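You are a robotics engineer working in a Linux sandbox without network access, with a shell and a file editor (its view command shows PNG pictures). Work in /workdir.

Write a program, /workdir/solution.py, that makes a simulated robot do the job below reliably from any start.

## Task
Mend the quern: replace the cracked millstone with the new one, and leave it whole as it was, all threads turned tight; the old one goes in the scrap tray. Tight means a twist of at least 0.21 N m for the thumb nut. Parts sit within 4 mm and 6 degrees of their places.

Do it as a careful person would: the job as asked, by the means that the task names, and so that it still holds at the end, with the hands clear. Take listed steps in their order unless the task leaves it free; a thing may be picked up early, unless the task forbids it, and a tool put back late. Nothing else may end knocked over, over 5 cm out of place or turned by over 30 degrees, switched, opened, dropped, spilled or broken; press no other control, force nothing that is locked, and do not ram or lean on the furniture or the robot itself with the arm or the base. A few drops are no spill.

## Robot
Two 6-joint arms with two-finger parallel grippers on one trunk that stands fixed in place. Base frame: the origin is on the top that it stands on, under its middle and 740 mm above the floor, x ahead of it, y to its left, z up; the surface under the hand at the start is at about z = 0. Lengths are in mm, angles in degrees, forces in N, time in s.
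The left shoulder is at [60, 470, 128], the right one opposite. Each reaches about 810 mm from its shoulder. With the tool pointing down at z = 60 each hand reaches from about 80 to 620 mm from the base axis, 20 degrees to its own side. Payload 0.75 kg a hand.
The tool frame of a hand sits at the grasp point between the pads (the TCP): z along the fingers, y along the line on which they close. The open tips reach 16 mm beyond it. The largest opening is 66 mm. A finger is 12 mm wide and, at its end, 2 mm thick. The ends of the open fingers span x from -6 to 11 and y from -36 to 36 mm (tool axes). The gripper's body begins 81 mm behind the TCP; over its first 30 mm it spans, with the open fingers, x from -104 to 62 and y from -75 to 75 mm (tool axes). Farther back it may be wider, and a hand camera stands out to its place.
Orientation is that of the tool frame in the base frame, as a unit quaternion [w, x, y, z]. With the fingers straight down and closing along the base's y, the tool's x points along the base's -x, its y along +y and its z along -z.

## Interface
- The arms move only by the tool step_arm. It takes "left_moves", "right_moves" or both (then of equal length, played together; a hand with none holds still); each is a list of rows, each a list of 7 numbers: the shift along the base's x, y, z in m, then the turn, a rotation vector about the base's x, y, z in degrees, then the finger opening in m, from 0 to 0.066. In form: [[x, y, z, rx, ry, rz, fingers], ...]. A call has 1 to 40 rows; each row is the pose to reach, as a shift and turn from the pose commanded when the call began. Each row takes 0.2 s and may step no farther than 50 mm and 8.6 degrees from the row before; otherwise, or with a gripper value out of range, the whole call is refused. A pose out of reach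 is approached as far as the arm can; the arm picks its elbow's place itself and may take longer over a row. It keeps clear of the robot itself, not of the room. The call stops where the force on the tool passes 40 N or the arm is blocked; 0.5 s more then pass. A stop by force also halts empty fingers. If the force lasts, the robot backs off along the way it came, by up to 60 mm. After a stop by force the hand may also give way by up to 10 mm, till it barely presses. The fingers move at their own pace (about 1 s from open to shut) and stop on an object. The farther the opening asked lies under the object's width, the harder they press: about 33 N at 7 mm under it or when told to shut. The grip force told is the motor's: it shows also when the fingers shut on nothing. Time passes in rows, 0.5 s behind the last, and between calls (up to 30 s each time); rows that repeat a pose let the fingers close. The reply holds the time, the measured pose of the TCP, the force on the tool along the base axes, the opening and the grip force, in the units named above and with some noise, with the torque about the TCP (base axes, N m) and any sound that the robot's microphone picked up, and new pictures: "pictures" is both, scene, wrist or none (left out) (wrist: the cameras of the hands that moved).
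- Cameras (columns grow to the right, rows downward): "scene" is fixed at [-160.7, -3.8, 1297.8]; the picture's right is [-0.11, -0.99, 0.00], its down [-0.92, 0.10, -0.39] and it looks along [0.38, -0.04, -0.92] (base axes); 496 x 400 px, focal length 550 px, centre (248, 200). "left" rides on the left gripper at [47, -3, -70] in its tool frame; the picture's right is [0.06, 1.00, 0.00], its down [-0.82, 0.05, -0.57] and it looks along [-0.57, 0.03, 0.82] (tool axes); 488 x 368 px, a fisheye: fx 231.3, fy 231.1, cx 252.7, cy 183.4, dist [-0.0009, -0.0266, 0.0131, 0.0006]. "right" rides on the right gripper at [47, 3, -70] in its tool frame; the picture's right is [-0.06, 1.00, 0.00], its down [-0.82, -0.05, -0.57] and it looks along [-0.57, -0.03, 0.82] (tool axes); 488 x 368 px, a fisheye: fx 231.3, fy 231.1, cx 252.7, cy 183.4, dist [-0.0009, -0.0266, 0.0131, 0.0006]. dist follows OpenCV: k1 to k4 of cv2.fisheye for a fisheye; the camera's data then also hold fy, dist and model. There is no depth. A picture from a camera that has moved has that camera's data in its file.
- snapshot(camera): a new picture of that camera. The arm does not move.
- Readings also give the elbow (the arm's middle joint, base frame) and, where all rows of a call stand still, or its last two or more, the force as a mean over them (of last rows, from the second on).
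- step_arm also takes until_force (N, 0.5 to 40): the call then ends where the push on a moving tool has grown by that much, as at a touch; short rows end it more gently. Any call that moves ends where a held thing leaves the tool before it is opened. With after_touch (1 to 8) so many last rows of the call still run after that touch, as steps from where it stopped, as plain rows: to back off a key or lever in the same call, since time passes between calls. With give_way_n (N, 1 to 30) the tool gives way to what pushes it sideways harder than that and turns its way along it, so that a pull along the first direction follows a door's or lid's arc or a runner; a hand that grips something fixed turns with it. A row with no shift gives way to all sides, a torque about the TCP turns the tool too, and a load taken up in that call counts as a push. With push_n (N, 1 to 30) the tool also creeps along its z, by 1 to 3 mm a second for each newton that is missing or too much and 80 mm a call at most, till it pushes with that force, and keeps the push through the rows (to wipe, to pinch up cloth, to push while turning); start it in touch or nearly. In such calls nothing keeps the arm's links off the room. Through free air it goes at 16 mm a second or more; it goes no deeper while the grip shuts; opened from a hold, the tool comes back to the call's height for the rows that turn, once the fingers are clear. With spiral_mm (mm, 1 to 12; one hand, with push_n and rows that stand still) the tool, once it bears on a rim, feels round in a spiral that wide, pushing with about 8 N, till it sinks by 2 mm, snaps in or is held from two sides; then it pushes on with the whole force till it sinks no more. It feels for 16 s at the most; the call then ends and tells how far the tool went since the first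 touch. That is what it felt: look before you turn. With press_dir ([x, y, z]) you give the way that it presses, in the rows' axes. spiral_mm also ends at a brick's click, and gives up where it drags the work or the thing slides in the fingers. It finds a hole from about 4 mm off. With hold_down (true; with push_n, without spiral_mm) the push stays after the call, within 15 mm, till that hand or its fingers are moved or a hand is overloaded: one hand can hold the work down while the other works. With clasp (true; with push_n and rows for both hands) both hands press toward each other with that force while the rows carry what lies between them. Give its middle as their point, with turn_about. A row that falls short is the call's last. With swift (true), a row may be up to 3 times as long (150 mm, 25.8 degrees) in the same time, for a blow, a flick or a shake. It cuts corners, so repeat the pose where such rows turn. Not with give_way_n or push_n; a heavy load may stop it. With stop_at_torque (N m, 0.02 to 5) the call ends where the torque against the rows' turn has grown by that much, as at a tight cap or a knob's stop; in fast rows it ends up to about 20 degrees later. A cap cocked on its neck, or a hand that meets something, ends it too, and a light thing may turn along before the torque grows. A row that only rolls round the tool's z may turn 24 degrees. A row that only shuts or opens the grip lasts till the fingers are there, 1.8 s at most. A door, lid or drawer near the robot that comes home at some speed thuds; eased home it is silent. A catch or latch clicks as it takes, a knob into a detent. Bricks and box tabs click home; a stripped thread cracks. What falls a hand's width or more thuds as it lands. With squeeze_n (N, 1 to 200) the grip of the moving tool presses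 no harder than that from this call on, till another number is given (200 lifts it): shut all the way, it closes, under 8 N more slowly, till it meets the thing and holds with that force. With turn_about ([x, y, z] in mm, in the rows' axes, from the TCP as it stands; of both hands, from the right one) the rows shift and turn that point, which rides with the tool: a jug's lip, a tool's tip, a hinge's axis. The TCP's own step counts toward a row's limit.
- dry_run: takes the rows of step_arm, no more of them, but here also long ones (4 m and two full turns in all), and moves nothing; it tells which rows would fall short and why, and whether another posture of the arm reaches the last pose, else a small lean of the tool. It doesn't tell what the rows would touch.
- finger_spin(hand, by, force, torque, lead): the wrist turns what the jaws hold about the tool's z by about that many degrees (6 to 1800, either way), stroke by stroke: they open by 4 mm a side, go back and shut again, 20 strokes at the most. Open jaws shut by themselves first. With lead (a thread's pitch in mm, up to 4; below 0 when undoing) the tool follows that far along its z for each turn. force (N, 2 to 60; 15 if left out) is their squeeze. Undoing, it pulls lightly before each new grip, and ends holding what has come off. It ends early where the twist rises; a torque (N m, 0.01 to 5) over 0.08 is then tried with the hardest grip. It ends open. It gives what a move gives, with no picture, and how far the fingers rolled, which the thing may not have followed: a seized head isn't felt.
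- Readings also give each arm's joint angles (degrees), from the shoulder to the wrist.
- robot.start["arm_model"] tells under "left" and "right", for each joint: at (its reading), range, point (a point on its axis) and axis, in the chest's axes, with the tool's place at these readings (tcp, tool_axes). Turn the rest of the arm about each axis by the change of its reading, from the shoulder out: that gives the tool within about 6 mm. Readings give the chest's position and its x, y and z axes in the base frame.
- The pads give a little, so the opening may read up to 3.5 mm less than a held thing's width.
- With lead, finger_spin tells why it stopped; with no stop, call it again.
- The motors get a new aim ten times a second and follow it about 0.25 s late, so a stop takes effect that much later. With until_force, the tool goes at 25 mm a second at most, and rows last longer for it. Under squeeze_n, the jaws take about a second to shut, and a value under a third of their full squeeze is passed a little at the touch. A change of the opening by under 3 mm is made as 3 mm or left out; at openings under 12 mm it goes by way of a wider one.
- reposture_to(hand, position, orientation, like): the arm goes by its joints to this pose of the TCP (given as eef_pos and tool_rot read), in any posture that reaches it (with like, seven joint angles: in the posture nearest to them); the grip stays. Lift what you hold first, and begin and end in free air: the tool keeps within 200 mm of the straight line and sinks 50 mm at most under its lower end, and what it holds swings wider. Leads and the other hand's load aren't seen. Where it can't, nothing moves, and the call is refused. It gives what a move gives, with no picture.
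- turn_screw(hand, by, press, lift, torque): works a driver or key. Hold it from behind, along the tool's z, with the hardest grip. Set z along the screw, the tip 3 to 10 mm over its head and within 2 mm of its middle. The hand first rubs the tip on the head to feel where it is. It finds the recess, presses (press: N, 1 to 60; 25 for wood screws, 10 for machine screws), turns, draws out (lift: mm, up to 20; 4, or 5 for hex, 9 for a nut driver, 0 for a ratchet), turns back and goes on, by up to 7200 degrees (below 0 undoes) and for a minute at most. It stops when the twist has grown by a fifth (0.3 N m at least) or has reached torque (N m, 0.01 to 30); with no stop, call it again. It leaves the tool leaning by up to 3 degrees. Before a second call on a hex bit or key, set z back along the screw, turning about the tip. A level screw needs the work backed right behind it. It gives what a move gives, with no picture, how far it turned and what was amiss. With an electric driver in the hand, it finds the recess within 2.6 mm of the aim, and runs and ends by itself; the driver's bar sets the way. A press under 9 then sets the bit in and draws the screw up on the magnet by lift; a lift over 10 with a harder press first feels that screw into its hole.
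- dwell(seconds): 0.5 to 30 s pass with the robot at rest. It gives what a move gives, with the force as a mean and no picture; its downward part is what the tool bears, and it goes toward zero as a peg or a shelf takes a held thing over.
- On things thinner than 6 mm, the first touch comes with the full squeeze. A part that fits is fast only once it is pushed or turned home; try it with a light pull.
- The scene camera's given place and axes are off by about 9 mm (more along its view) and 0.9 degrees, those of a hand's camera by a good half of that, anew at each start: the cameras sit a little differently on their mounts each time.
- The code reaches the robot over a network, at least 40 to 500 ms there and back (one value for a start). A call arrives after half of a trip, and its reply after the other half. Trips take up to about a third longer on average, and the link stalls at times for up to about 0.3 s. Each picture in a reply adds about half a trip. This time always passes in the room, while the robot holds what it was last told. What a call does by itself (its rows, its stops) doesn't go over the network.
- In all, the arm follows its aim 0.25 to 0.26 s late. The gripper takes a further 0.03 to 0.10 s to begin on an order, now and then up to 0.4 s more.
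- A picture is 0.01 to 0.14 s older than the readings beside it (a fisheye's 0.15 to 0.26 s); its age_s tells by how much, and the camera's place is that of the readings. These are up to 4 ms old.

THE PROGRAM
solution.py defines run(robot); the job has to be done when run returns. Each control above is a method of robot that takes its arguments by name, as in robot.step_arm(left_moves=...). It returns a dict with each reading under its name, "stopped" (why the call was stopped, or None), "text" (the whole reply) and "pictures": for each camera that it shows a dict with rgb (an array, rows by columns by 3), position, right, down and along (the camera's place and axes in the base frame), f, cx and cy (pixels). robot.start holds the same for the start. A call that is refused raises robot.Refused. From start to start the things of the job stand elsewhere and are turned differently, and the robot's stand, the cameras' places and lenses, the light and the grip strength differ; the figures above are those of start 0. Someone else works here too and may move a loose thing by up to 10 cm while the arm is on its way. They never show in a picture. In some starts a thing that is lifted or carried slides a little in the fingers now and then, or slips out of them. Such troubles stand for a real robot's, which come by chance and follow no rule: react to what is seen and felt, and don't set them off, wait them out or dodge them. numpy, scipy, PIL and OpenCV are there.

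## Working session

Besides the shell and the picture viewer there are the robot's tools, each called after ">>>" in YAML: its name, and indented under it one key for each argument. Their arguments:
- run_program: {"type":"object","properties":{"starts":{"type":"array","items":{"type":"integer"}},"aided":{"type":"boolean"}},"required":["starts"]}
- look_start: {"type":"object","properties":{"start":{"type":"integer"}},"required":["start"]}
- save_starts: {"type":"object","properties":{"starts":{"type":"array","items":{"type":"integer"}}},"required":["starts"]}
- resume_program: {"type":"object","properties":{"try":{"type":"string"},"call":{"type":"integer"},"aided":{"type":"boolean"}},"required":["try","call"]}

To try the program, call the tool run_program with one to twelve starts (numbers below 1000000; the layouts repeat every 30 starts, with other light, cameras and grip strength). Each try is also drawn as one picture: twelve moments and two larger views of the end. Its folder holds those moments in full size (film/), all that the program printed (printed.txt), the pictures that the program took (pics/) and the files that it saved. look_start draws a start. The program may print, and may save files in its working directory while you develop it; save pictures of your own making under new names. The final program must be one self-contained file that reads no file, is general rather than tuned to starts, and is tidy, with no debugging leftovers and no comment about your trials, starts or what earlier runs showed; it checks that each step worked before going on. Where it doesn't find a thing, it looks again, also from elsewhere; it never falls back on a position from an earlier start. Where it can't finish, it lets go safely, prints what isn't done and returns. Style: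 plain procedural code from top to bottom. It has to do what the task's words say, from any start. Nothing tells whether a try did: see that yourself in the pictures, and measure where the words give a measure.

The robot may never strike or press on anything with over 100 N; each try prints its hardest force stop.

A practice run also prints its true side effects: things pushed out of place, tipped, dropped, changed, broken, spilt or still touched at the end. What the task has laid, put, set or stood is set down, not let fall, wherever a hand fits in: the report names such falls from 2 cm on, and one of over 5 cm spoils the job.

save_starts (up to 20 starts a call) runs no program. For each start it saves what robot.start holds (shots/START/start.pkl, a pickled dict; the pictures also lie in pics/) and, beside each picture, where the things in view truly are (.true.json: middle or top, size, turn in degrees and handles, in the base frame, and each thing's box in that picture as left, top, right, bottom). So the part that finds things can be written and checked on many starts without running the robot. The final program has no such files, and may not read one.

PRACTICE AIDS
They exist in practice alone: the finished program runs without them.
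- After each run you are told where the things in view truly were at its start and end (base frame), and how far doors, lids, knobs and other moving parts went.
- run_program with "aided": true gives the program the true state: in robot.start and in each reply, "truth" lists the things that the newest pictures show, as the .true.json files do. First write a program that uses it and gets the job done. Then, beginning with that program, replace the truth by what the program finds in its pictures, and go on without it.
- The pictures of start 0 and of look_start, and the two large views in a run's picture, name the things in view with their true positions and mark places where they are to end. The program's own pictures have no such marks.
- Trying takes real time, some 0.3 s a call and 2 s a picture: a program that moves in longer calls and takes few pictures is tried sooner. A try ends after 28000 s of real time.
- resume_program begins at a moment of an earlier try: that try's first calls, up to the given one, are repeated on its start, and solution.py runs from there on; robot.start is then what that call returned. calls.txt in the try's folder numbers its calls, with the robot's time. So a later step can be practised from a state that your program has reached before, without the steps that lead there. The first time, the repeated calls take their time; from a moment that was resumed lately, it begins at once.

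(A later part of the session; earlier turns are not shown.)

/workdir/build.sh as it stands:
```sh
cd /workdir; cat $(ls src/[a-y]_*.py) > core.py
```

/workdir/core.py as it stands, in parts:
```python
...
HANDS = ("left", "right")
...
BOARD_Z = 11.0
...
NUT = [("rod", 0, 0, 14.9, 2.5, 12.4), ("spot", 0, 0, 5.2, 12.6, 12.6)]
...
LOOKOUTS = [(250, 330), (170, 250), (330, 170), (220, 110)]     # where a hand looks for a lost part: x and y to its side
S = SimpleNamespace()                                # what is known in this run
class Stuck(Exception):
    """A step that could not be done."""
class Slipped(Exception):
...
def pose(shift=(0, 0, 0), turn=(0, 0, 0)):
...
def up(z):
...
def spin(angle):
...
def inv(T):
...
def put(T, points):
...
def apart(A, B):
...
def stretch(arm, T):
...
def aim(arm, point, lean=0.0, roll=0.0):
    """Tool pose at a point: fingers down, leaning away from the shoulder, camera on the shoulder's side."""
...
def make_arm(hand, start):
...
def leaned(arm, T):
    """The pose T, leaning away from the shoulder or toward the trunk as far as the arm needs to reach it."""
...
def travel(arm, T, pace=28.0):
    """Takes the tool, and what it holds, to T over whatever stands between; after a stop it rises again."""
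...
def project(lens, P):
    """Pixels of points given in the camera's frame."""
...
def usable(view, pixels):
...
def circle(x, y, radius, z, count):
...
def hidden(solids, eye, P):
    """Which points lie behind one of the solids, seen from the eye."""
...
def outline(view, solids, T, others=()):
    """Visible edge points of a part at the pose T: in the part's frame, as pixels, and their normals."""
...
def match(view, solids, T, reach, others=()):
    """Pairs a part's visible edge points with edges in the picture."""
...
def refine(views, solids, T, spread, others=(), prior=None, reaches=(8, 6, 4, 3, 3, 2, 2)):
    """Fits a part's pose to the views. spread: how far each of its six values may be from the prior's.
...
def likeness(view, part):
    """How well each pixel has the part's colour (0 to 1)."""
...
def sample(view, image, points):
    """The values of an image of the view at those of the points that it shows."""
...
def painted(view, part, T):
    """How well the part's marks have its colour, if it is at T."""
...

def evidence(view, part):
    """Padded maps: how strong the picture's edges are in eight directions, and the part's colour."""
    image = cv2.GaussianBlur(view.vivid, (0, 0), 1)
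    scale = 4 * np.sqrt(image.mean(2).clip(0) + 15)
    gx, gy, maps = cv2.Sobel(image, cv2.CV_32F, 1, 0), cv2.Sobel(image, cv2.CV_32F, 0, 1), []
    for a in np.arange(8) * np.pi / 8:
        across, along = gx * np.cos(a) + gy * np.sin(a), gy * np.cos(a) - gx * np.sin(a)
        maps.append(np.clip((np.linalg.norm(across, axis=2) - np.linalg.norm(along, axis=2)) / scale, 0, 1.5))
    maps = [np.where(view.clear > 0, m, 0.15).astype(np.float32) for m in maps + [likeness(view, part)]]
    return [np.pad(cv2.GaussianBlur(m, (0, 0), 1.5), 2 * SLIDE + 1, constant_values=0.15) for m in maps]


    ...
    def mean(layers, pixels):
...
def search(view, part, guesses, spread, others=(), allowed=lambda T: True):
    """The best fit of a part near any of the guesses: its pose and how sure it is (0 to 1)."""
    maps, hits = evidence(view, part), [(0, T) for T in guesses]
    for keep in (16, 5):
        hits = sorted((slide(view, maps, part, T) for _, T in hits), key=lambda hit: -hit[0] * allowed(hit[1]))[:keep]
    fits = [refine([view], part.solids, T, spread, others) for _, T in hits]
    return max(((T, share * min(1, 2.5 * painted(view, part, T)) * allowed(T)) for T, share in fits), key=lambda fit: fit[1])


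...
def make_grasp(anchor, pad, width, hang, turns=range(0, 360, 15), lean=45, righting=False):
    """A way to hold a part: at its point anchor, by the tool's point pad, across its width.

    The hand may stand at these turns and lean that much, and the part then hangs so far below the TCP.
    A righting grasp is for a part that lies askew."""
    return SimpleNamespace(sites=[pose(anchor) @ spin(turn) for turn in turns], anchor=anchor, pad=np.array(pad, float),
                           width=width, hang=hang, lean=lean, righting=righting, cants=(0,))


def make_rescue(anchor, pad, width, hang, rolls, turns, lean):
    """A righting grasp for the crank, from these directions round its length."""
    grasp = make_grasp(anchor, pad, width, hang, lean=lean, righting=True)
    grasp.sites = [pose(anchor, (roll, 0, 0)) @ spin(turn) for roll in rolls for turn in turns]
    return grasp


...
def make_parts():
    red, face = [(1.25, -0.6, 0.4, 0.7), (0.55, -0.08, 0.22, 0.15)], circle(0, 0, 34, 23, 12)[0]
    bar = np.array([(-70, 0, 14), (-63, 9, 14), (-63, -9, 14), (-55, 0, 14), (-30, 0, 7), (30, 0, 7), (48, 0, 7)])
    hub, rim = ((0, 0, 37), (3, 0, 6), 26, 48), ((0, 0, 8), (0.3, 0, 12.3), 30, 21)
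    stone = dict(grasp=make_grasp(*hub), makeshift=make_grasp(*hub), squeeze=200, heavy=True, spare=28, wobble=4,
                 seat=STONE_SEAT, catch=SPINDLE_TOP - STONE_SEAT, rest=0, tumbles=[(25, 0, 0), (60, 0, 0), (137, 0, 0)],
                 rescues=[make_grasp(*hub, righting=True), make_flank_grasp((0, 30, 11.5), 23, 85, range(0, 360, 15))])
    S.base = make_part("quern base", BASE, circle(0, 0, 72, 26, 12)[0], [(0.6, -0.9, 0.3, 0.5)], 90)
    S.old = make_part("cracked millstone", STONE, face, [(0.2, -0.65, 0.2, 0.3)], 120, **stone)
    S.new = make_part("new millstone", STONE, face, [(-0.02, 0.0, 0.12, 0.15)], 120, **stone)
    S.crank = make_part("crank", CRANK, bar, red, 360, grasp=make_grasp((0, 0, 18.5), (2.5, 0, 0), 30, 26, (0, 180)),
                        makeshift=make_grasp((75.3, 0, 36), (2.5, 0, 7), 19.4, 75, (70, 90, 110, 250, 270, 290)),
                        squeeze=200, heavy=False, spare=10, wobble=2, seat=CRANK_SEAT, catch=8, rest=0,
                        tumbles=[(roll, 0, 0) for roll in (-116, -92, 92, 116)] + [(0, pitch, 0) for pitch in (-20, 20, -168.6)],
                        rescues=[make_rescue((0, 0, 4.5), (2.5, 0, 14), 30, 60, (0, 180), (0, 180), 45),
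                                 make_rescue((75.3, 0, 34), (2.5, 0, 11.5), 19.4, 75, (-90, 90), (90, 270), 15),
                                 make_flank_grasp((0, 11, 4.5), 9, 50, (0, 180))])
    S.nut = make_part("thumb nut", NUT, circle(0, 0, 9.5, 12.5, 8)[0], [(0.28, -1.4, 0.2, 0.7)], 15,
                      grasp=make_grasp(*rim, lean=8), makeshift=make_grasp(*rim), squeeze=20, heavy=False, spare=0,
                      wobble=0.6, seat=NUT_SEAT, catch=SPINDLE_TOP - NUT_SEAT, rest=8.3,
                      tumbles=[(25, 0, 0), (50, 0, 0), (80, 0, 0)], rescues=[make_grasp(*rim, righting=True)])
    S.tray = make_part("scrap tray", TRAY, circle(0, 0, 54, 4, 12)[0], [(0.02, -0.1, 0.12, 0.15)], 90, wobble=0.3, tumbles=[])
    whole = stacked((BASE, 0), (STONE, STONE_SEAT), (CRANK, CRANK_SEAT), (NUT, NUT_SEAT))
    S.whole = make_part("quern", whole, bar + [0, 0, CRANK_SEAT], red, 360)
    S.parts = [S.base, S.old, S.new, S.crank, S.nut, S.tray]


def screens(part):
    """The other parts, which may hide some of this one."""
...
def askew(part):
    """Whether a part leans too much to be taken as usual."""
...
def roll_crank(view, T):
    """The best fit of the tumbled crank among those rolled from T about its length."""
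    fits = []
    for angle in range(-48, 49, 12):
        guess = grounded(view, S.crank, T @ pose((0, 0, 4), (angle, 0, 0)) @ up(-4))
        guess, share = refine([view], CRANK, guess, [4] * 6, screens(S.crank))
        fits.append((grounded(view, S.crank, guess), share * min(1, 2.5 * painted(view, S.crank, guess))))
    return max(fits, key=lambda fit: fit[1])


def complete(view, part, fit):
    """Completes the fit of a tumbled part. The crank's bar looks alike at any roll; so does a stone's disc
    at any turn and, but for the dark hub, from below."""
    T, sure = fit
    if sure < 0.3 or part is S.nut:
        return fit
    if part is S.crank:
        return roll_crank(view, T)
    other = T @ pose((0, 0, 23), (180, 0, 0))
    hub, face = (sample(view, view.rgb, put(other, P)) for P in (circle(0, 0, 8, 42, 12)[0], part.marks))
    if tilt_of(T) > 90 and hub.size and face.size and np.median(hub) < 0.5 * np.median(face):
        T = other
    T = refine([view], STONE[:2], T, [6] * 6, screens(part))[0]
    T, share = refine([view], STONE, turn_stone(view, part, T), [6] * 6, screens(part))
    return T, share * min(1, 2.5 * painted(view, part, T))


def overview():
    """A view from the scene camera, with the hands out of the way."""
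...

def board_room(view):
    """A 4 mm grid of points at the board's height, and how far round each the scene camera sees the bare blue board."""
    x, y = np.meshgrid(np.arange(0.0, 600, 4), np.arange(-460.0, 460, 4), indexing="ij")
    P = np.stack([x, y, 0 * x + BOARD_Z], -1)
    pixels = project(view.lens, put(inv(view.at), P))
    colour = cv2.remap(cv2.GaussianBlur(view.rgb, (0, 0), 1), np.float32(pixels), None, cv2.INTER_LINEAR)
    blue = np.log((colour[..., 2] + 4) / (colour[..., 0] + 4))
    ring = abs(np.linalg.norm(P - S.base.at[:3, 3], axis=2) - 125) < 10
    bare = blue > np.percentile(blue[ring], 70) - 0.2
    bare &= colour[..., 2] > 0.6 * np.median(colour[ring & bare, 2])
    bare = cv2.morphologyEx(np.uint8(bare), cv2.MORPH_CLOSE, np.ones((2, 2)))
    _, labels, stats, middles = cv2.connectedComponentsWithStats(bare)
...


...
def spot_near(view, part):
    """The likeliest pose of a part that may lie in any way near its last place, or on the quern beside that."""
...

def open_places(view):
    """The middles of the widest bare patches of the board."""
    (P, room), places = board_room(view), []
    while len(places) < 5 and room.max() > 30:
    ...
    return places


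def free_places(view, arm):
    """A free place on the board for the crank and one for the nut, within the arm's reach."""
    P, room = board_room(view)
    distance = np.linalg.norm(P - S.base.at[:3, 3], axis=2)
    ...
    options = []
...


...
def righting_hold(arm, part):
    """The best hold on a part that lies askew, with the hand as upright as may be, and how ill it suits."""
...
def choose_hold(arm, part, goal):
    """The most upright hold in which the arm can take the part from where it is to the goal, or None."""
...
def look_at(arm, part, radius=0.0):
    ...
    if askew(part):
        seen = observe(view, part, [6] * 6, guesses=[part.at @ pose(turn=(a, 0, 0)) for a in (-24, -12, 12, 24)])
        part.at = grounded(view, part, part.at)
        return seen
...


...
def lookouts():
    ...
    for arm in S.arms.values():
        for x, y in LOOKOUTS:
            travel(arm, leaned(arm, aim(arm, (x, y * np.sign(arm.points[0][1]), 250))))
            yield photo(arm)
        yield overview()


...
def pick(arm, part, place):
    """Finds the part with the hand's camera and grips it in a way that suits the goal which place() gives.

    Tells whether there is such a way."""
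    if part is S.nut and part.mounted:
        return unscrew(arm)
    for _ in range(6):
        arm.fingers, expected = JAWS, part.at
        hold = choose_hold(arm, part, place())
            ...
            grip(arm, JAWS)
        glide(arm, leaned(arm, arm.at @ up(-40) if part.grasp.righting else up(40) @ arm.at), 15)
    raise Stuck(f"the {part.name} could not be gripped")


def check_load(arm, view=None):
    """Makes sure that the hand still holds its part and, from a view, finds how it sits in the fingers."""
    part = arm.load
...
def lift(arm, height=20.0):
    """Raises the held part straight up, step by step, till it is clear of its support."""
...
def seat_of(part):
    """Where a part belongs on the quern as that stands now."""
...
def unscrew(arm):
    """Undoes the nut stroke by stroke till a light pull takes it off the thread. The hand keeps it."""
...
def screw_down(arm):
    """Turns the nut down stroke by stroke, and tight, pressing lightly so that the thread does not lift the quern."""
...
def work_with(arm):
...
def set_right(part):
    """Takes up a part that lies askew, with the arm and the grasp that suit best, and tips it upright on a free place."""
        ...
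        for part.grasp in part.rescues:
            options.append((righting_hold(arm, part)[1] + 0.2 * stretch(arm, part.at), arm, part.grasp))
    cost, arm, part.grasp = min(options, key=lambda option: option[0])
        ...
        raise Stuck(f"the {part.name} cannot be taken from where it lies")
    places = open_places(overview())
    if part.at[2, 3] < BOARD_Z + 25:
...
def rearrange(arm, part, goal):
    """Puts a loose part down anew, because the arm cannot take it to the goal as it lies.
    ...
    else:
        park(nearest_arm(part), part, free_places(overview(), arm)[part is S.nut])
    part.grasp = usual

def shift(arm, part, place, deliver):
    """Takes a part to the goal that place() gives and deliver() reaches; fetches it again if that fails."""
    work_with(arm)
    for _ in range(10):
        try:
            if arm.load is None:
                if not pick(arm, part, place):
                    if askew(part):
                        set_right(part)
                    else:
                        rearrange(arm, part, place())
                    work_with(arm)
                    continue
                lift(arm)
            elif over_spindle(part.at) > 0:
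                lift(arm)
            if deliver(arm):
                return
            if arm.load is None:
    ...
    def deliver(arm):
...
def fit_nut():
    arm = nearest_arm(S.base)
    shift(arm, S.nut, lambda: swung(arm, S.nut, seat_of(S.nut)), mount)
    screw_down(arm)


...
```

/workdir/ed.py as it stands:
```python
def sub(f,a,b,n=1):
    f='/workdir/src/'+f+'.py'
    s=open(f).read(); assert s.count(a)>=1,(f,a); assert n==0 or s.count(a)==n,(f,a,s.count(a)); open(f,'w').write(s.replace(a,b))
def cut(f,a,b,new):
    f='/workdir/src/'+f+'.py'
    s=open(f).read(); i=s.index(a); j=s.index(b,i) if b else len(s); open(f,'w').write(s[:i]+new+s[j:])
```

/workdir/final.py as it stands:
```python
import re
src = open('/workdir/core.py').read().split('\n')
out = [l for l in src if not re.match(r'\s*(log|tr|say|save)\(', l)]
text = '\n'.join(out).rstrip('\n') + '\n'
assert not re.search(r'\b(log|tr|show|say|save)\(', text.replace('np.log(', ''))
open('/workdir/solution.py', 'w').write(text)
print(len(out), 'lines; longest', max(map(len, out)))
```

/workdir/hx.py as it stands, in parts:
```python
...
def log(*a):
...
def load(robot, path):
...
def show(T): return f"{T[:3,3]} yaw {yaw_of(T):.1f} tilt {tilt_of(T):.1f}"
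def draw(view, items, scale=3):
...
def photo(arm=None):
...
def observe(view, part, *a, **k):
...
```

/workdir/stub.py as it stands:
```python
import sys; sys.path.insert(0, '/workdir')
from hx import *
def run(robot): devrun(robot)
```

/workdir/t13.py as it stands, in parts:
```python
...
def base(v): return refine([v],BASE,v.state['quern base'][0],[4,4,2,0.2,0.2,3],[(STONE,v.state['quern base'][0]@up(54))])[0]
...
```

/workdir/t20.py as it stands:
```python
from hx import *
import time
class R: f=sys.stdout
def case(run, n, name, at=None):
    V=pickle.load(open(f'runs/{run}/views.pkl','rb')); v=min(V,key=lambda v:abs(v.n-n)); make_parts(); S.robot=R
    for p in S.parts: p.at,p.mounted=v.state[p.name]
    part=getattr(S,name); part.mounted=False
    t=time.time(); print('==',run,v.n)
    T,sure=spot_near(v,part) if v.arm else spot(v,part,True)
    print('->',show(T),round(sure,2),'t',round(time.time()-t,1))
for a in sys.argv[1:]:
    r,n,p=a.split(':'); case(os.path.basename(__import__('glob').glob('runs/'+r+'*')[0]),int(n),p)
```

```bash
cd /workdir; cp -r src src_v7; cat > e2.py <<'E'
from ed import *
# hidden fits
sub('d_vision','''    fits = [refine([view], part.solids, T, spread, others) for _, T in hits]
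    return max(((T, share * min(1, 2.5 * painted(view, part, T)) * allowed(T)) for T, share in fits), key=lambda fit: fit[1])
''','''    fits = [refine([view], part.solids, T, spread, others) for _, T in hits]
    return max(((T, share * credit(view, part, T, others) * allowed(T)) for T, share in fits), key=lambda fit: fit[1])
''')
sub('d_vision','''def evidence(view, part):''','''def credit(view, part, T, others=()):
    """How far a fit at T counts (0 to 1): less if it lacks the part's colour, or if the others hide most of it."""
    shown, whole = (len(outline(view, part.solids, T, screen)[0]) for screen in (others, ()))
    return min(1, 2.5 * painted(view, part, T)) * min(1, 0.4 + shown / max(whole, 1))


def evidence(view, part):''')
sub('f_parts','share * min(1, 2.5 * painted(view, S.crank, guess))','share * credit(view, S.crank, guess, screens(S.crank))')
sub('f_parts','return T, share * min(1, 2.5 * painted(view, part, T))','return T, share * credit(view, part, T, screens(part))')
# board room
cut('f_parts','def board_room(view):','    bare = cv2.morphologyEx','''def hand_views(arm):
    """Views from a hand at several places over its side of the board, one after another."""
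    for x, y in LOOKOUTS:
        travel(arm, leaned(arm, aim(arm, (x, y * np.sign(arm.points[0][1]), 250))))
        yield photo(arm)


def bare_board(view, P):
    """At which of the points the view shows the bare blue board, as it is round the quern."""
    pixels = project(view.lens, put(inv(view.at), P))
    colour = cv2.remap(cv2.GaussianBlur(view.rgb, (0, 0), 1), np.float32(pixels), None, cv2.INTER_LINEAR)
    blue, shown = np.log((colour[..., 2] + 4) / (colour[..., 0] + 4)), usable(view, pixels)
    ring = shown & (abs(np.linalg.norm(P - S.base.at[:3, 3], axis=2) - 125) < 10)
    if ring.sum() < 100:
        return ring & False
    bare = shown & (blue >= np.percentile(blue[ring], 70) - 0.2)
    return bare & (colour[..., 2] > 0.6 * np.median(colour[ring & bare, 2]))


def board_room(arm):
    """A 4 mm grid of points at the board's height, and how far round each the board is bare.

    Where the scene camera stands too low to show that, the hand looks."""
    x, y = np.meshgrid(np.arange(0.0, 600, 4), np.arange(-460.0, 460, 4), indexing="ij")
    P, view = np.stack([x, y, 0 * x + BOARD_Z], -1), overview()
    steep = view.at[2, 3] > 1.1 * apart(view.at, S.base.at)
    bare = np.any([bare_board(view, P) for view in ([view] if steep else hand_views(arm))], 0)
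''')
sub('f_parts','def open_places(view):','def open_places(arm):')
sub('f_parts','(P, room), places = board_room(view), []','(P, room), places = board_room(arm), []')
sub('f_parts','def free_places(view, arm):','def free_places(arm):')
sub('f_parts','P, room = board_room(view)','P, room = board_room(arm)')
sub('g_hands','''        for x, y in LOOKOUTS:
            travel(arm, leaned(arm, aim(arm, (x, y * np.sign(arm.points[0][1]), 250))))
            yield photo(arm)
''','''        yield from hand_views(arm)
''')
sub('h_job','open_places(overview())','open_places(arm)')
sub('h_job','free_places(overview(), arm)','free_places(arm)',0)
# askew looks
sub('g_hands','''        seen = observe(view, part, [6] * 6, guesses=[part.at @ pose(turn=(a, 0, 0)) for a in (-24, -12, 12, 24)])
''','''        close = part is S.crank and radius < 50
        rolls = [] if close else [part.at @ pose(turn=(a, 0, 0)) for a in (-24, -12, 12, 24)]
        seen = observe(view, part, [6, 6, 6, 0.2, 2, 2] if close else [6] * 6, guesses=rolls)
''')
# grasp doubt
sub('f_parts','righting=righting, cants=(0,))','righting=righting, cants=(0,), doubt=0)')
sub('f_parts','''    A righting grasp is for a part that lies askew."""''','''    A righting grasp is for a part that lies askew; doubt counts against choosing it."""''')
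sub('f_parts','''def make_rescue(anchor, pad, width, hang, rolls, turns, lean):''','''def make_rescue(anchor, pad, width, hang, rolls, turns, lean, doubt):''')
sub('f_parts','''    grasp.sites = [pose(anchor, (roll, 0, 0)) @ spin(turn) for roll in rolls for turn in turns]
''','''    grasp.sites = [pose(anchor, (roll, 0, 0)) @ spin(turn) for roll in rolls for turn in turns]
    grasp.doubt = doubt
''')
sub('f_parts','(0, 180), (0, 180), 45),','(0, 180), (0, 180), 45, 0),')
sub('f_parts','(-90, 90), (90, 270), 15),','(-90, 90), (90, 270), 15, 60),')
sub('h_job','''options.append((righting_hold(arm, part)[1] + 0.2 * stretch(arm, part.at), arm, part.grasp))''',
 '''cost = righting_hold(arm, part)[1] + 0.2 * stretch(arm, part.at) + part.grasp.doubt
            options.append((cost, arm, part.grasp))''')
sub('h_job','''    places = open_places(arm)
''','''    part.grasp.doubt += 80
    places = open_places(arm)
''')
# pick gives up softly
sub('g_hands','''    Tells whether there is such a way."""
    if part is S.nut and part.mounted:
        return unscrew(arm)
    for _ in range(6):
''','''    Tells whether it did."""
    if part is S.nut and part.mounted:
        return unscrew(arm)
    misses = 0
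    for _ in range(7):
''')
sub('g_hands','''if part.grasp.righting else up(40) @ arm.at), 15)
    raise Stuck(f"the {part.name} could not be gripped")
''','''if part.grasp.righting else up(40) @ arm.at), 15)
        misses += 1
        if misses > 2 and not part.mounted and part.grasp is not part.makeshift:
            break
    return False
''')
cut('h_job','def shift(arm, part, place, deliver):','                lift(arm)\n            elif','''def shift(arm, part, place, deliver):
    """Takes a part to the goal that place() gives and deliver() reaches; fetches it again if that fails.

    The other arm takes over where only that one can take the part as it lies."""
    helpers = [other for other in S.arms.values() if other is not arm]
    for _ in range(12):
        work_with(arm)
        try:
            if arm.load is None:
                if not pick(arm, part, place):
                    if askew(part):
                        set_right(part)
                    elif helpers and choose_hold(helpers[0], part, place()) is not None:
                        arm = helpers.pop()
                    else:
                        rearrange(arm, part, place())
                    continue
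''')
sub('h_job','''seat_of(S.nut)), mount)
    screw_down(arm)''','''seat_of(S.nut)), mount)
    work_with(arm)
    screw_down(arm)''')
E
python3 e2.py; sh build.sh; python3 -c "import core"; export OMP_NUM_THREADS=1; python3 t20.py 095_start121:182:nut
cat > t26.py <<'E'
from hx import *
import glob
class R: f=sys.stdout
ims=[]
n=0
for r in sorted(glob.glob('runs/*/views.pkl'))[::-1]:
    try: V=pickle.load(open(r,'rb'))
    except Exception: continue
    got={}
    for v in V:
        if v.arm is not None and getattr(v,'tool',None) is not None and abs(v.tool[2,3]-250)<25:
            for k,(x,y) in enumerate(LOOKOUTS):
                if np.hypot(v.tool[0,3]-x,abs(v.tool[1,3])-y)<20 and v.state['quern base'][0] is not None and v.state['scrap tray'][0] is not None: got.setdefault(v.arm.name,{})[k]=v
    for h,g in got.items():
        if len(g)>=3: print(r,h,[(k,v.n) for k,v in g.items()])
E
timeout 200 python3 t26.py
```

```text
== 095_start121 182
    quern seen 0.87 [319.9  53.3  10.8] yaw -72.8 tilt 0.0
    likeliest [('0.45', '[315.2  49.3 127.2] yaw -72.8 tilt 0.1'), ('0.00', '[326.5  34.   87.4] yaw -0.0 tilt 0.2'), ('0.63', '[316.4  49.2 130.4] yaw -89.0 tilt 21.2'), ('0.84', '[318.5  52.3 133.9] yaw -50.3 tilt 57.6'), ('0.89', '[275.1  46.5  49.4] yaw -90.0 tilt 82.4')]
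-> [275.1  46.5  49.4] yaw -90.0 tilt 82.4 0.89 t 6.5
runs/092_start124/views.pkl left [(0, 230), (1, 233), (2, 236)]
runs/078_start70/views.pkl left [(0, 296), (1, 266), (2, 269), (3, 272)]
runs/037_start4/views.pkl left [(0, 83), (1, 86), (2, 89), (3, 92)]
runs/037_start4/views.pkl right [(0, 98), (1, 101), (2, 104), (3, 107)]
runs/036_start32/views.pkl left [(0, 78), (1, 81), (2, 84), (3, 87)]
runs/036_start32/views.pkl right [(0, 94), (1, 97), (2, 100), (3, 103)]
```

```bash
cd /workdir; export OMP_NUM_THREADS=1; cat > t27.py <<'E'
from hx import *
class R: f=sys.stdout
V=pickle.load(open('runs/095_start121/views.pkl','rb')); v=min(V,key=lambda v:abs(v.n-182)); make_parts(); S.robot=R
for p in S.parts: p.at,p.mounted=v.state[p.name]
part=S.nut; part.mounted=False
T,sure=spot_near(v,part)
print([len(outline(v, part.solids, T, s)[0]) for s in (screens(part), ())], [(p.name,show(p.at)) for p in S.parts])
a=draw(v,[(outline(v,NUT,T,screens(part))[1],(0,255,0))],2)
cv2.imwrite('v/a.png',a)
E
python3 t27.py
```

```text
    quern seen 0.87 [319.9  53.3  10.8] yaw -72.8 tilt 0.0
    likeliest [('0.45', '[315.2  49.3 127.2] yaw -72.8 tilt 0.1'), ('0.00', '[326.5  34.   87.4] yaw -0.0 tilt 0.2'), ('0.63', '[316.4  49.2 130.4] yaw -89.0 tilt 21.2'), ('0.84', '[318.5  52.3 133.9] yaw -50.3 tilt 57.6'), ('0.89', '[275.1  46.5  49.4] yaw -90.0 tilt 82.4')]
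[46, 68] [('quern base', '[319.9  53.3  10.8] yaw -72.8 tilt 0.0'), ('cracked millstone', '[319.9  53.3  64.8] yaw -72.8 tilt 0.0'), ('new millstone', '[154.2 167.7  11. ] yaw 26.4 tilt 0.0'), ('crank', '[319.9  53.3 114. ] yaw -72.8 tilt 0.0'), ('thumb nut', '[318.9  53.2  11. ] yaw 0.0 tilt 0.0'), ('scrap tray', '[ 210.9 -150.7   11. ] yaw -3.7 tilt 0.0')]
```

View /workdir/v/a.png

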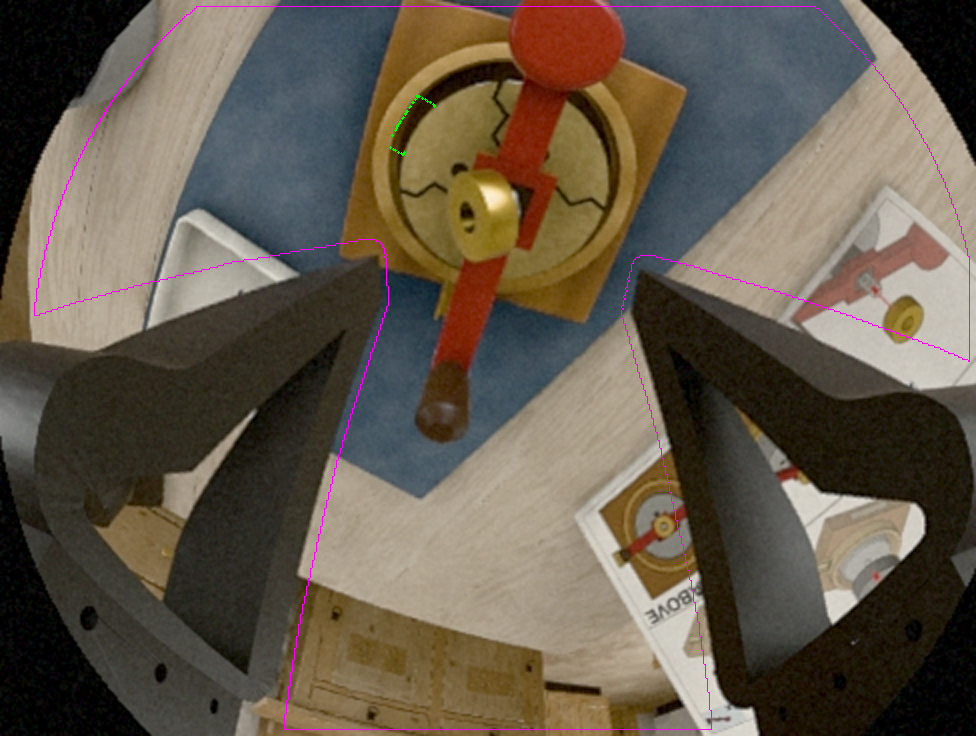

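```bash
cd /workdir; export OMP_NUM_THREADS=1; cat > e3.py <<'E'
from ed import *
cut('d_vision','def credit(view, part, T, others=()):','def evidence(view, part):','''def credit(view, part, T, others=()):
    """How far a fit at T counts (0 to 1): less if its marks lack the part's colour, or if the others hide them."""
    covered = np.zeros(len(part.marks), bool)
    for solids, place in others:
        covered |= hidden(solids, put(inv(place), view.at[:3, 3]), put(inv(place) @ T, part.marks))
    return min(1, 2.5 * painted(view, part, T)) * min(1, 1.2 - 0.5 * covered.mean())


''')
E
python3 e3.py; sh build.sh; python3 t20.py 095_start121:182:nut
cat > t26.py <<'E'
from hx import *
class R: f=sys.stdout
ims=[]
for r,h,ns in [('037_start4','left',[83,86,89,92]),('037_start4','right',[98,101,104,107]),('036_start32','left',[78,81,84,87]),('036_start32','right',[94,97,100,103])]:
    V=pickle.load(open(f'runs/{r}/views.pkl','rb')); vs=[v for v in V if v.n in ns]
    make_parts(); S.robot=R
    for p in S.parts: p.at,p.mounted=vs[-1].state[p.name]
    st,_=pickle.load(open(f'runs/{r}/log.pkl','rb')); S.arms={k:make_arm(k,st) for k in HANDS}
    low=copy.copy(V[0]); low.at=pose((-300,500,340))
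    core.overview=lambda: low; core.hand_views=lambda arm: vs
    P,room=board_room(S.arms[h]); c,n=free_places(S.arms[h]); print(r,h,show(c),show(n))
    core.overview=lambda: V[0]
    P,room2=board_room(S.arms[h]); c,n=free_places(S.arms[h]); print('   scene',show(c),show(n))
    ims.append(np.hstack([cv2.resize(np.uint8(np.clip(x*3+40*(x>0),0,255))[::-1,::-1],None,fx=2,fy=2,interpolation=cv2.INTER_NEAREST) for x in (room,room2)]))
cv2.imwrite('v/a.png',np.hstack([np.vstack(ims[:2]),np.vstack(ims[2:])]))
E
python3 t26.py
```

```text
== 095_start121 182
    quern seen 0.87 [319.9  53.3  10.8] yaw -72.8 tilt 0.0
    likeliest [('0.45', '[315.2  49.3 127.2] yaw -72.8 tilt 0.1'), ('0.00', '[326.5  34.   87.4] yaw -0.0 tilt 0.2'), ('0.63', '[316.4  49.2 130.4] yaw -89.0 tilt 21.2'), ('0.84', '[318.5  52.3 133.9] yaw -50.3 tilt 57.6'), ('0.89', '[275.1  46.5  49.4] yaw -90.0 tilt 82.4')]
-> [275.1  46.5  49.4] yaw -90.0 tilt 82.4 0.89 t 7.6Traceback (most recent call last):
  File "/workdir/t26.py", line 8, in <module>
    st,_=pickle.load(open(f'runs/{r}/log.pkl','rb')); S.arms={k:make_arm(k,st) for k in HANDS}
                                                                ~~~~~~~~^^^^^^
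  File "/workdir/core.py", line 211, in make_arm
    arm.mount = inv(arm.read) @ camera_pose(start["pictures"][hand])
                                            ~~~~~~~~~~~~~~~~~^^^^^^
KeyError: 'left'
```

View /workdir/v/a.png

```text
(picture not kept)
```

```bash
cd /workdir; export OMP_NUM_THREADS=1; cat >> t27.py <<'E'
L=likeness(v,part)
for z in (12.5,10,7.5):
    m=circle(0,0,9.5,z,8)[0]
    for name,X in (('bogus',T),):
        part.marks=m
        print(z,np.round(sample(v,L,put(X,m))*100), sample(v,v.rgb,put(X,m)).mean(1), credit(v,part,X,screens(part)))
for z in (10,7.5):
    part.marks=circle(0,0,9.5,z,8)[0]; spot_near(v,part)
E
python3 t27.py
sed -i "s#st,_=pickle.load(open(f'runs/{r}/log.pkl','rb'))#st,_=pickle.load(open('runs/095_start120/log.pkl','rb'))#" t26.py; python3 t26.py
```

```text
    quern seen 0.87 [319.9  53.3  10.8] yaw -72.8 tilt 0.0
    likeliest [('0.45', '[315.2  49.3 127.2] yaw -72.8 tilt 0.1'), ('0.00', '[326.5  34.   87.4] yaw -0.0 tilt 0.2'), ('0.63', '[316.4  49.2 130.4] yaw -89.0 tilt 21.2'), ('0.84', '[318.5  52.3 133.9] yaw -50.3 tilt 57.6'), ('0.89', '[275.1  46.5  49.4] yaw -90.0 tilt 82.4')]
[46, 68] [('quern base', '[319.9  53.3  10.8] yaw -72.8 tilt 0.0'), ('cracked millstone', '[319.9  53.3  64.8] yaw -72.8 tilt 0.0'), ('new millstone', '[154.2 167.7  11. ] yaw 26.4 tilt 0.0'), ('crank', '[319.9  53.3 114. ] yaw -72.8 tilt 0.0'), ('thumb nut', '[318.9  53.2  11. ] yaw 0.0 tilt 0.0'), ('scrap tray', '[ 210.9 -150.7   11. ] yaw -3.7 tilt 0.0')]
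12.5 [77. 77. 79. 80. 75. 73. 81. 86.] [81.7 80.3 52.3 30.7 34.7 45.7 37.  37.3] 1
10 [79. 76. 65. 25. 10. 17. 54. 63.] [28.3 26.3 19.7 12.3  8.   8.3 20.7 21.3] 1
7.5 [35. 39. 25. 14.  5. 13. 20. 22.] [13.3 16.3 10.3  9.  10.   8.7  8.7 10. ] 0.5825879026629717
    quern seen 0.89 [319.9  53.3  10.8] yaw -72.9 tilt 0.0
    likeliest [('0.45', '[313.6  45.8 123.1] yaw -72.9 tilt 0.1'), ('0.45', '[314.2  45.3 121.4] yaw 0.3 tilt 0.3'), ('0.62', '[315.3  45.7 129.9] yaw -107.2 tilt 21.4'), ('0.84', '[318.7  52.2 134. ] yaw -56.0 tilt 58.0'), ('0.73', '[273.7  41.3  78.8] yaw -74.0 tilt 77.2')]
    quern seen 0.89 [319.9  53.3  10.8] yaw -72.8 tilt 0.0
    likeliest [('0.45', '[315.2  49.3 127.2] yaw -72.8 tilt 0.0'), ('0.53', '[315.8  44.1  87.7] yaw 0.0 tilt 0.1'), ('0.62', '[315.3  45.7 129.9] yaw -107.2 tilt 21.2'), ('0.84', '[318.5  52.3 134. ] yaw -50.3 tilt 57.6'), ('0.65', '[272.8  45.2  79.6] yaw -75.2 tilt 77.6')]
037_start4 left [284. 208.  11.] yaw 150.0 tilt 0.0 [412. 216.  11.] yaw 0.0 tilt 0.0
   scene [292. 220.  11.] yaw 165.0 tilt 0.0 [404. 240.  11.] yaw 0.0 tilt 0.0
037_start4 right [ 416. -120.   11.] yaw 60.0 tilt 0.0 [ 440. -200.   11.] yaw 0.0 tilt 0.0
   scene [ 416. -124.   11.] yaw 60.0 tilt 0.0 [240. -56.  11.] yaw 0.0 tilt 0.0
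036_start32 left [400. 220.  11.] yaw 30.0 tilt 0.0 [244. 224.  11.] yaw 0.0 tilt 0.0
   scene [392. 216.  11.] yaw 15.0 tilt 0.0 [244. 224.  11.] yaw 0.0 tilt 0.0
036_start32 right [ 416. -120.   11.] yaw 105.0 tilt 0.0 [ 368. -176.   11.] yaw 0.0 tilt 0.0
   scene [ 412. -116.   11.] yaw 60.0 tilt 0.0 [ 440. -188.   11.] yaw 0.0 tilt 0.0
```

View /workdir/v/a.png

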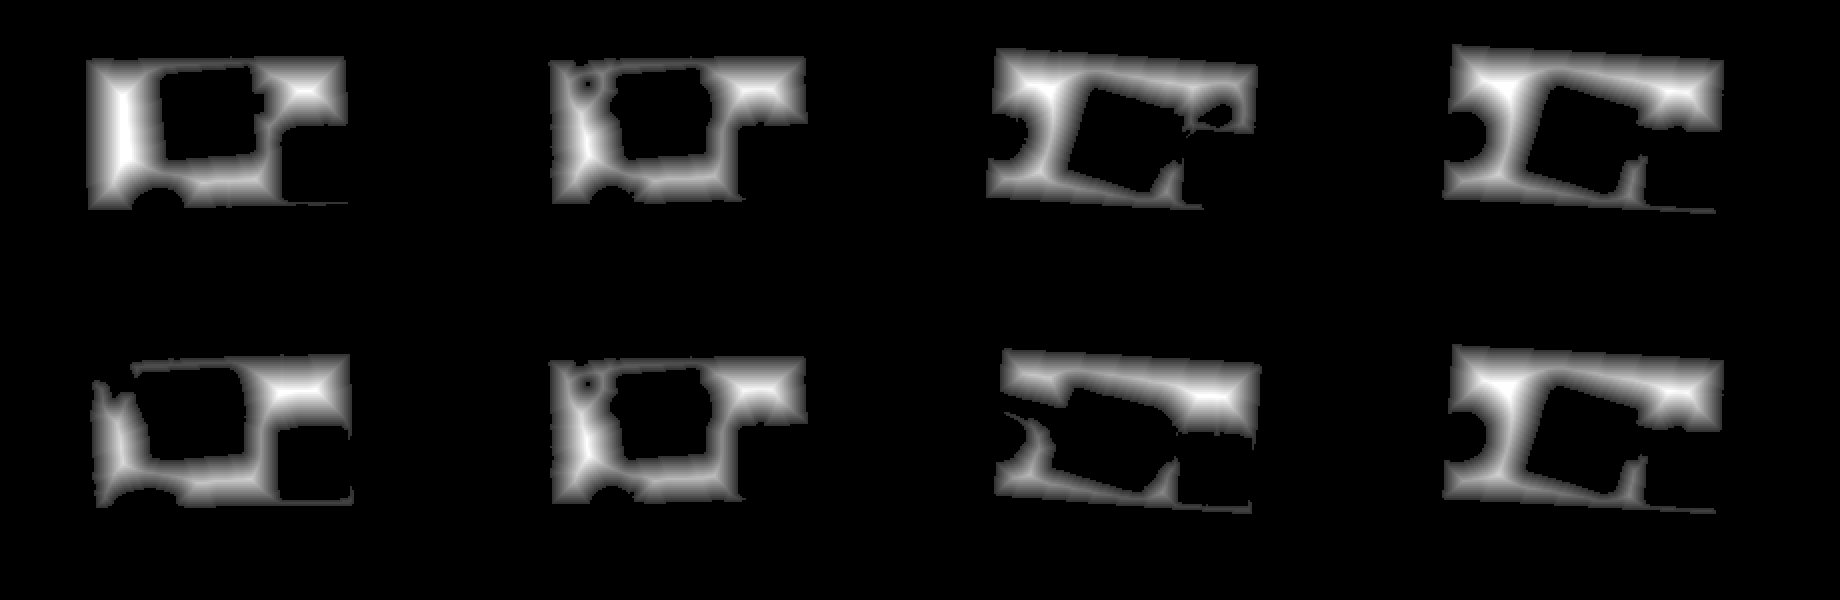

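```bash
cd /workdir; export OMP_NUM_THREADS=1; python3 - <<'E'
from ed import *
sub('f_parts','circle(0, 0, 9.5, 12.5, 8)[0]','circle(0, 0, 9.5, 8, 8)[0]')
E
sh build.sh
cat > t28.py <<'E'
from hx import *
import glob,re
class R: f=open('/dev/null','w')
cases=[]
for lg in sorted(glob.glob('runs/0[4-9]*/log.txt')):
    L=open(lg).read().split('\n'); n=None
    for i,l in enumerate(L):
        m=re.match(r'(\d+) snapshot',l)
        if m: n=int(m.group(1))
        m=re.match(r'\s+fetched (thumb nut|crank|new millstone|cracked millstone) (.*)',l)
        if m and 'False' in l: 
            tn={'thumb nut':'thumb nut','crank':'quern crank','new millstone':'millstone','cracked millstone':'cracked millstone'}[m.group(1)]
            t=[x.strip() for x in L[i+1:i+8] if x.strip().startswith('truth '+tn)]
            cases.append((lg.split('/')[1],n,m.group(1),m.group(2),t[:1]))
seen=set(); out=[]
for c in cases:
    k=(c[0][4:],c[2],c[3][:12])
    if k not in seen: seen.add(k); out.append(c)
out=[c for c in out if c[2]=='thumb nut']+[c for c in out if c[2]!='thumb nut'][::-1]
for run,n,name,old,t in out[int(sys.argv[1])::2]:
    try:
        V=pickle.load(open(f'runs/{run}/views.pkl','rb')); v=[v for v in V if v.n==n][0]
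    except Exception: continue
    make_parts(); S.robot=R
    for p in S.parts: p.at,p.mounted=v.state[p.name]
    part=[p for p in S.parts if p.name==name][0]; part.mounted=False
    if v.arm is None: continue
    T,sure=spot_near(v,part)
    print(run,n,name,'old',old[:-6],'| new',show(T),round(sure,2),'|',t and t[0][6:],flush=True)
E
(timeout 150 python3 t28.py 0 > o0.txt &  timeout 150 python3 t28.py 1 > o1.txt; wait); cat o0.txt o1.txt | sort -k3,4
```

```text
095_start122 242 crank old [442.6 177.2  11. ] yaw -45.1 tilt 1.9 | new [442.6 177.2  11. ] yaw -45.1 tilt 1.9 0.81 | []
095_start123 214 crank old [499.1  46.5   3.2] yaw -101.8 tilt 1.1 | new [499.1  46.5   3.2] yaw -101.8 tilt 1.1 0.74 | []
095_start125 240 crank old [ 484.8 -123.5   11.6] yaw -148.2 tilt 1.2 | new [ 484.8 -123.5   11.6] yaw -148.2 tilt 1.2 0.75 | []
095_start125 345 crank old [ 396.5 -223.5   27.2] yaw -18.9 tilt 93.6 | new [ 396.5 -223.5   27.2] yaw -18.9 tilt 93.6 0.6 | []
095_start125 452 crank old [295.2 143.3  10.2] yaw 9.1 tilt 0.8 | new [295.2 143.3  10.2] yaw 9.1 tilt 0.8 0.74 | []
059_start94 185 thumb nut old [431.4 213.1  10.8] yaw 89.6 tilt 0.0 | new [431.6 213.   10.6] yaw 0.0 tilt 1.6 0.83 | thumb nut [429.0, 214.0, 18.0] yaw -147.0 tilt 0
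059_start94 433 thumb nut old [430.8 212.7  11.1] yaw 90.1 tilt 0.0 | new [430.9 212.7  11.3] yaw -0.0 tilt 0.5 0.82 | thumb nut [429.0, 214.0, 18.0] yaw -125.0 tilt 0
060_start94 192 thumb nut old [359.1  48.4 131.7] yaw -81.6 tilt 57.9 | new [359.1  48.7 132.1] yaw -76.2 tilt 58.1 0.88 | thumb nut [353.0, 49.0, 138.0] yaw -50.0 tilt 59
085_start94 186 thumb nut old [432.9 210.7  12.3] yaw -149.1 tilt 17.9 | new [431.2 213.1  11.1] yaw 0.0 tilt 1.0 0.85 | thumb nut [429.0, 214.0, 18.0] yaw -147.0 tilt 0
085_start94 230 thumb nut old [432.1 209.4  11.9] yaw -163.6 tilt 17.5 | new [430.9 212.   11.1] yaw 0.0 tilt 1.0 0.82 | thumb nut [429.0, 213.0, 18.0] yaw -134.0 tilt 0
085_start94 272 thumb nut old [431.1 207.7  12.2] yaw -163.5 tilt 18.0 | new [429.7 210.5  11.4] yaw -0.0 tilt 0.9 0.82 | thumb nut [428.0, 212.0, 18.0] yaw -106.0 tilt 0
085_start94 311 thumb nut old [430.2 207.2  12.1] yaw -163.5 tilt 17.8 | new [428.9 210.   11.4] yaw -0.0 tilt 0.9 0.82 | thumb nut [427.0, 211.0, 18.0] yaw -75.0 tilt 0
085_start94 332 thumb nut old [381.1 248.8  12.4] yaw -163.6 tilt 17.7 | new [379.7 251.6  11.9] yaw -0.0 tilt 0.8 0.82 | thumb nut [377.0, 253.0, 18.0] yaw -77.0 tilt 0
085_start94 370 thumb nut old [381.2 248.6  12.7] yaw -163.8 tilt 17.1 | new [380.  251.3  11.9] yaw -0.0 tilt 1.0 0.82 | thumb nut [378.0, 252.0, 18.0] yaw -64.0 tilt 0
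085_start94 408 thumb nut old [380.5 247.1  12.5] yaw -163.6 tilt 17.4 | new [379.2 249.8  11.7] yaw -0.0 tilt 0.8 0.83 | thumb nut [377.0, 251.0, 18.0] yaw -46.0 tilt 0
085_start94 452 thumb nut old [380.2 246.2  12.4] yaw -149.2 tilt 17.3 | new [378.5 248.8  11.6] yaw -0.0 tilt 0.8 0.82 | thumb nut [376.0, 250.0, 18.0] yaw -29.0 tilt 0
085_start94 491 thumb nut old [379.3 245.2  13. ] yaw -178.3 tilt 16.6 | new [378.4 247.9  12.2] yaw -0.0 tilt 0.7 0.82 | thumb nut [376.0, 249.0, 18.0] yaw -16.0 tilt 0
085_start94 527 thumb nut old [379.6 243.7  12.4] yaw -163.6 tilt 17.5 | new [378.4 246.4  11.4] yaw -0.0 tilt 1.0 0.85 | thumb nut [376.0, 248.0, 18.0] yaw -159.0 tilt 0
085_start94 570 thumb nut old [379.9 242.7  12.8] yaw -149.3 tilt 17.4 | new [378.4 245.2  11.5] yaw -0.0 tilt 1.0 0.83 | thumb nut [376.0, 246.0, 18.0] yaw -140.0 tilt 0
086_start94 434 thumb nut old [432.3 210.2  10.9] yaw -163.4 tilt 18.0 | new [431.  212.9  10.5] yaw 0.0 tilt 1.0 0.8 | thumb nut [428.0, 214.0, 18.0] yaw -157.0 tilt 0
086_start94 472 thumb nut old [432.4 210.3  12.5] yaw -120.8 tilt 17.5 | new [430.4 212.4  11. ] yaw 0.0 tilt 0.9 0.82 | thumb nut [428.0, 213.0, 18.0] yaw -129.0 tilt 0
086_start94 493 thumb nut old [384.  252.   13.5] yaw -163.3 tilt 17.5 | new [382.5 254.6  11.9] yaw -0.0 tilt 0.6 0.81 | thumb nut [380.0, 256.0, 18.0] yaw -123.0 tilt 0
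086_start94 529 thumb nut old [384.4 250.5  12.4] yaw -134.9 tilt 18.3 | new [382.5 252.9  11.5] yaw -0.0 tilt 1.0 0.78 | thumb nut [380.0, 254.0, 18.0] yaw -108.0 tilt 0
086_start94 570 thumb nut old [384.6 248.2  12.1] yaw -135.1 tilt 17.6 | new [382.9 250.6  11.2] yaw -0.0 tilt 1.0 0.85 | thumb nut [380.0, 252.0, 18.0] yaw -93.0 tilt 0
086_start94 609 thumb nut old [383.5 246.7  12.4] yaw -148.9 tilt 17.8 | new [381.8 249.2  11.7] yaw -0.0 tilt 1.0 0.8 | thumb nut [380.0, 250.0, 18.0] yaw -76.0 tilt 0
086_start94 648 thumb nut old [382.9 245.4  12.4] yaw -135.2 tilt 18.2 | new [381.  247.9  11.9] yaw -0.0 tilt 0.8 0.82 | thumb nut [379.0, 249.0, 18.0] yaw -62.0 tilt 0
086_start94 684 thumb nut old [381.9 243.7  11.8] yaw -163.5 tilt 17.5 | new [380.6 246.5  11.4] yaw -0.0 tilt 0.9 0.8 | thumb nut [378.0, 248.0, 18.0] yaw -48.0 tilt 0
086_start94 720 thumb nut old [382.5 241.4  11.9] yaw -149.4 tilt 18.1 | new [380.9 244.   11.2] yaw -0.0 tilt 0.9 0.82 | thumb nut [378.0, 246.0, 18.0] yaw -30.0 tilt 0
086_start94 760 thumb nut old [381.6 240.4  12.3] yaw -163.8 tilt 17.5 | new [380.4 243.3  11.5] yaw -0.0 tilt 0.9 0.82 | thumb nut [378.0, 244.0, 18.0] yaw -15.0 tilt 0
086_start94 802 thumb nut old [380.3 238.   11.5] yaw 167.0 tilt 16.9 | new [380.1 241.1  11.1] yaw -0.0 tilt 0.8 0.8 | thumb nut [378.0, 242.0, 18.0] yaw 5.0 tilt 0
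088_start94 186 thumb nut old [431.3 213.   10.8] yaw 0.0 tilt 1.0 | new [431.3 213.   10.8] yaw 0.0 tilt 1.0 0.8 | thumb nut [429.0, 214.0, 18.0] yaw -154.0 tilt 0
089_start94 190 thumb nut old [359.3  48.3 131.9] yaw -76.7 tilt 58.1 | new [359.3  48.3 131.9] yaw -76.7 tilt 58.1 0.87 | thumb nut [353.0, 49.0, 138.0] yaw -50.0 tilt 59
089_start94 229 thumb nut old [386.8 221.1  11.9] yaw -0.0 tilt 0.9 | new [386.8 221.1  11.9] yaw -0.0 tilt 0.9 0.78 | thumb nut [385.0, 222.0, 18.0] yaw -76.0 tilt 0
092_start102 183 thumb nut old [ 439.8 -254.1   11.2] yaw -0.0 tilt 0.7 | new [ 439.8 -254.1   11.1] yaw -0.0 tilt 0.7 0.78 | []
095_start121 182 thumb nut old [275.1  46.5  49.4] yaw -90.0 tilt 82.4 | new [318.5  52.3 133.9] yaw -50.3 tilt 57.6 0.84 | []
```

```bash
cd /workdir; cp -r src src_v8; python3 final.py; python3 -m pyflakes solution.py 2>&1 | head; cp stub.py solution.py
```

```text
1879 lines; longest 129
python3.13: No module named pyflakes
```

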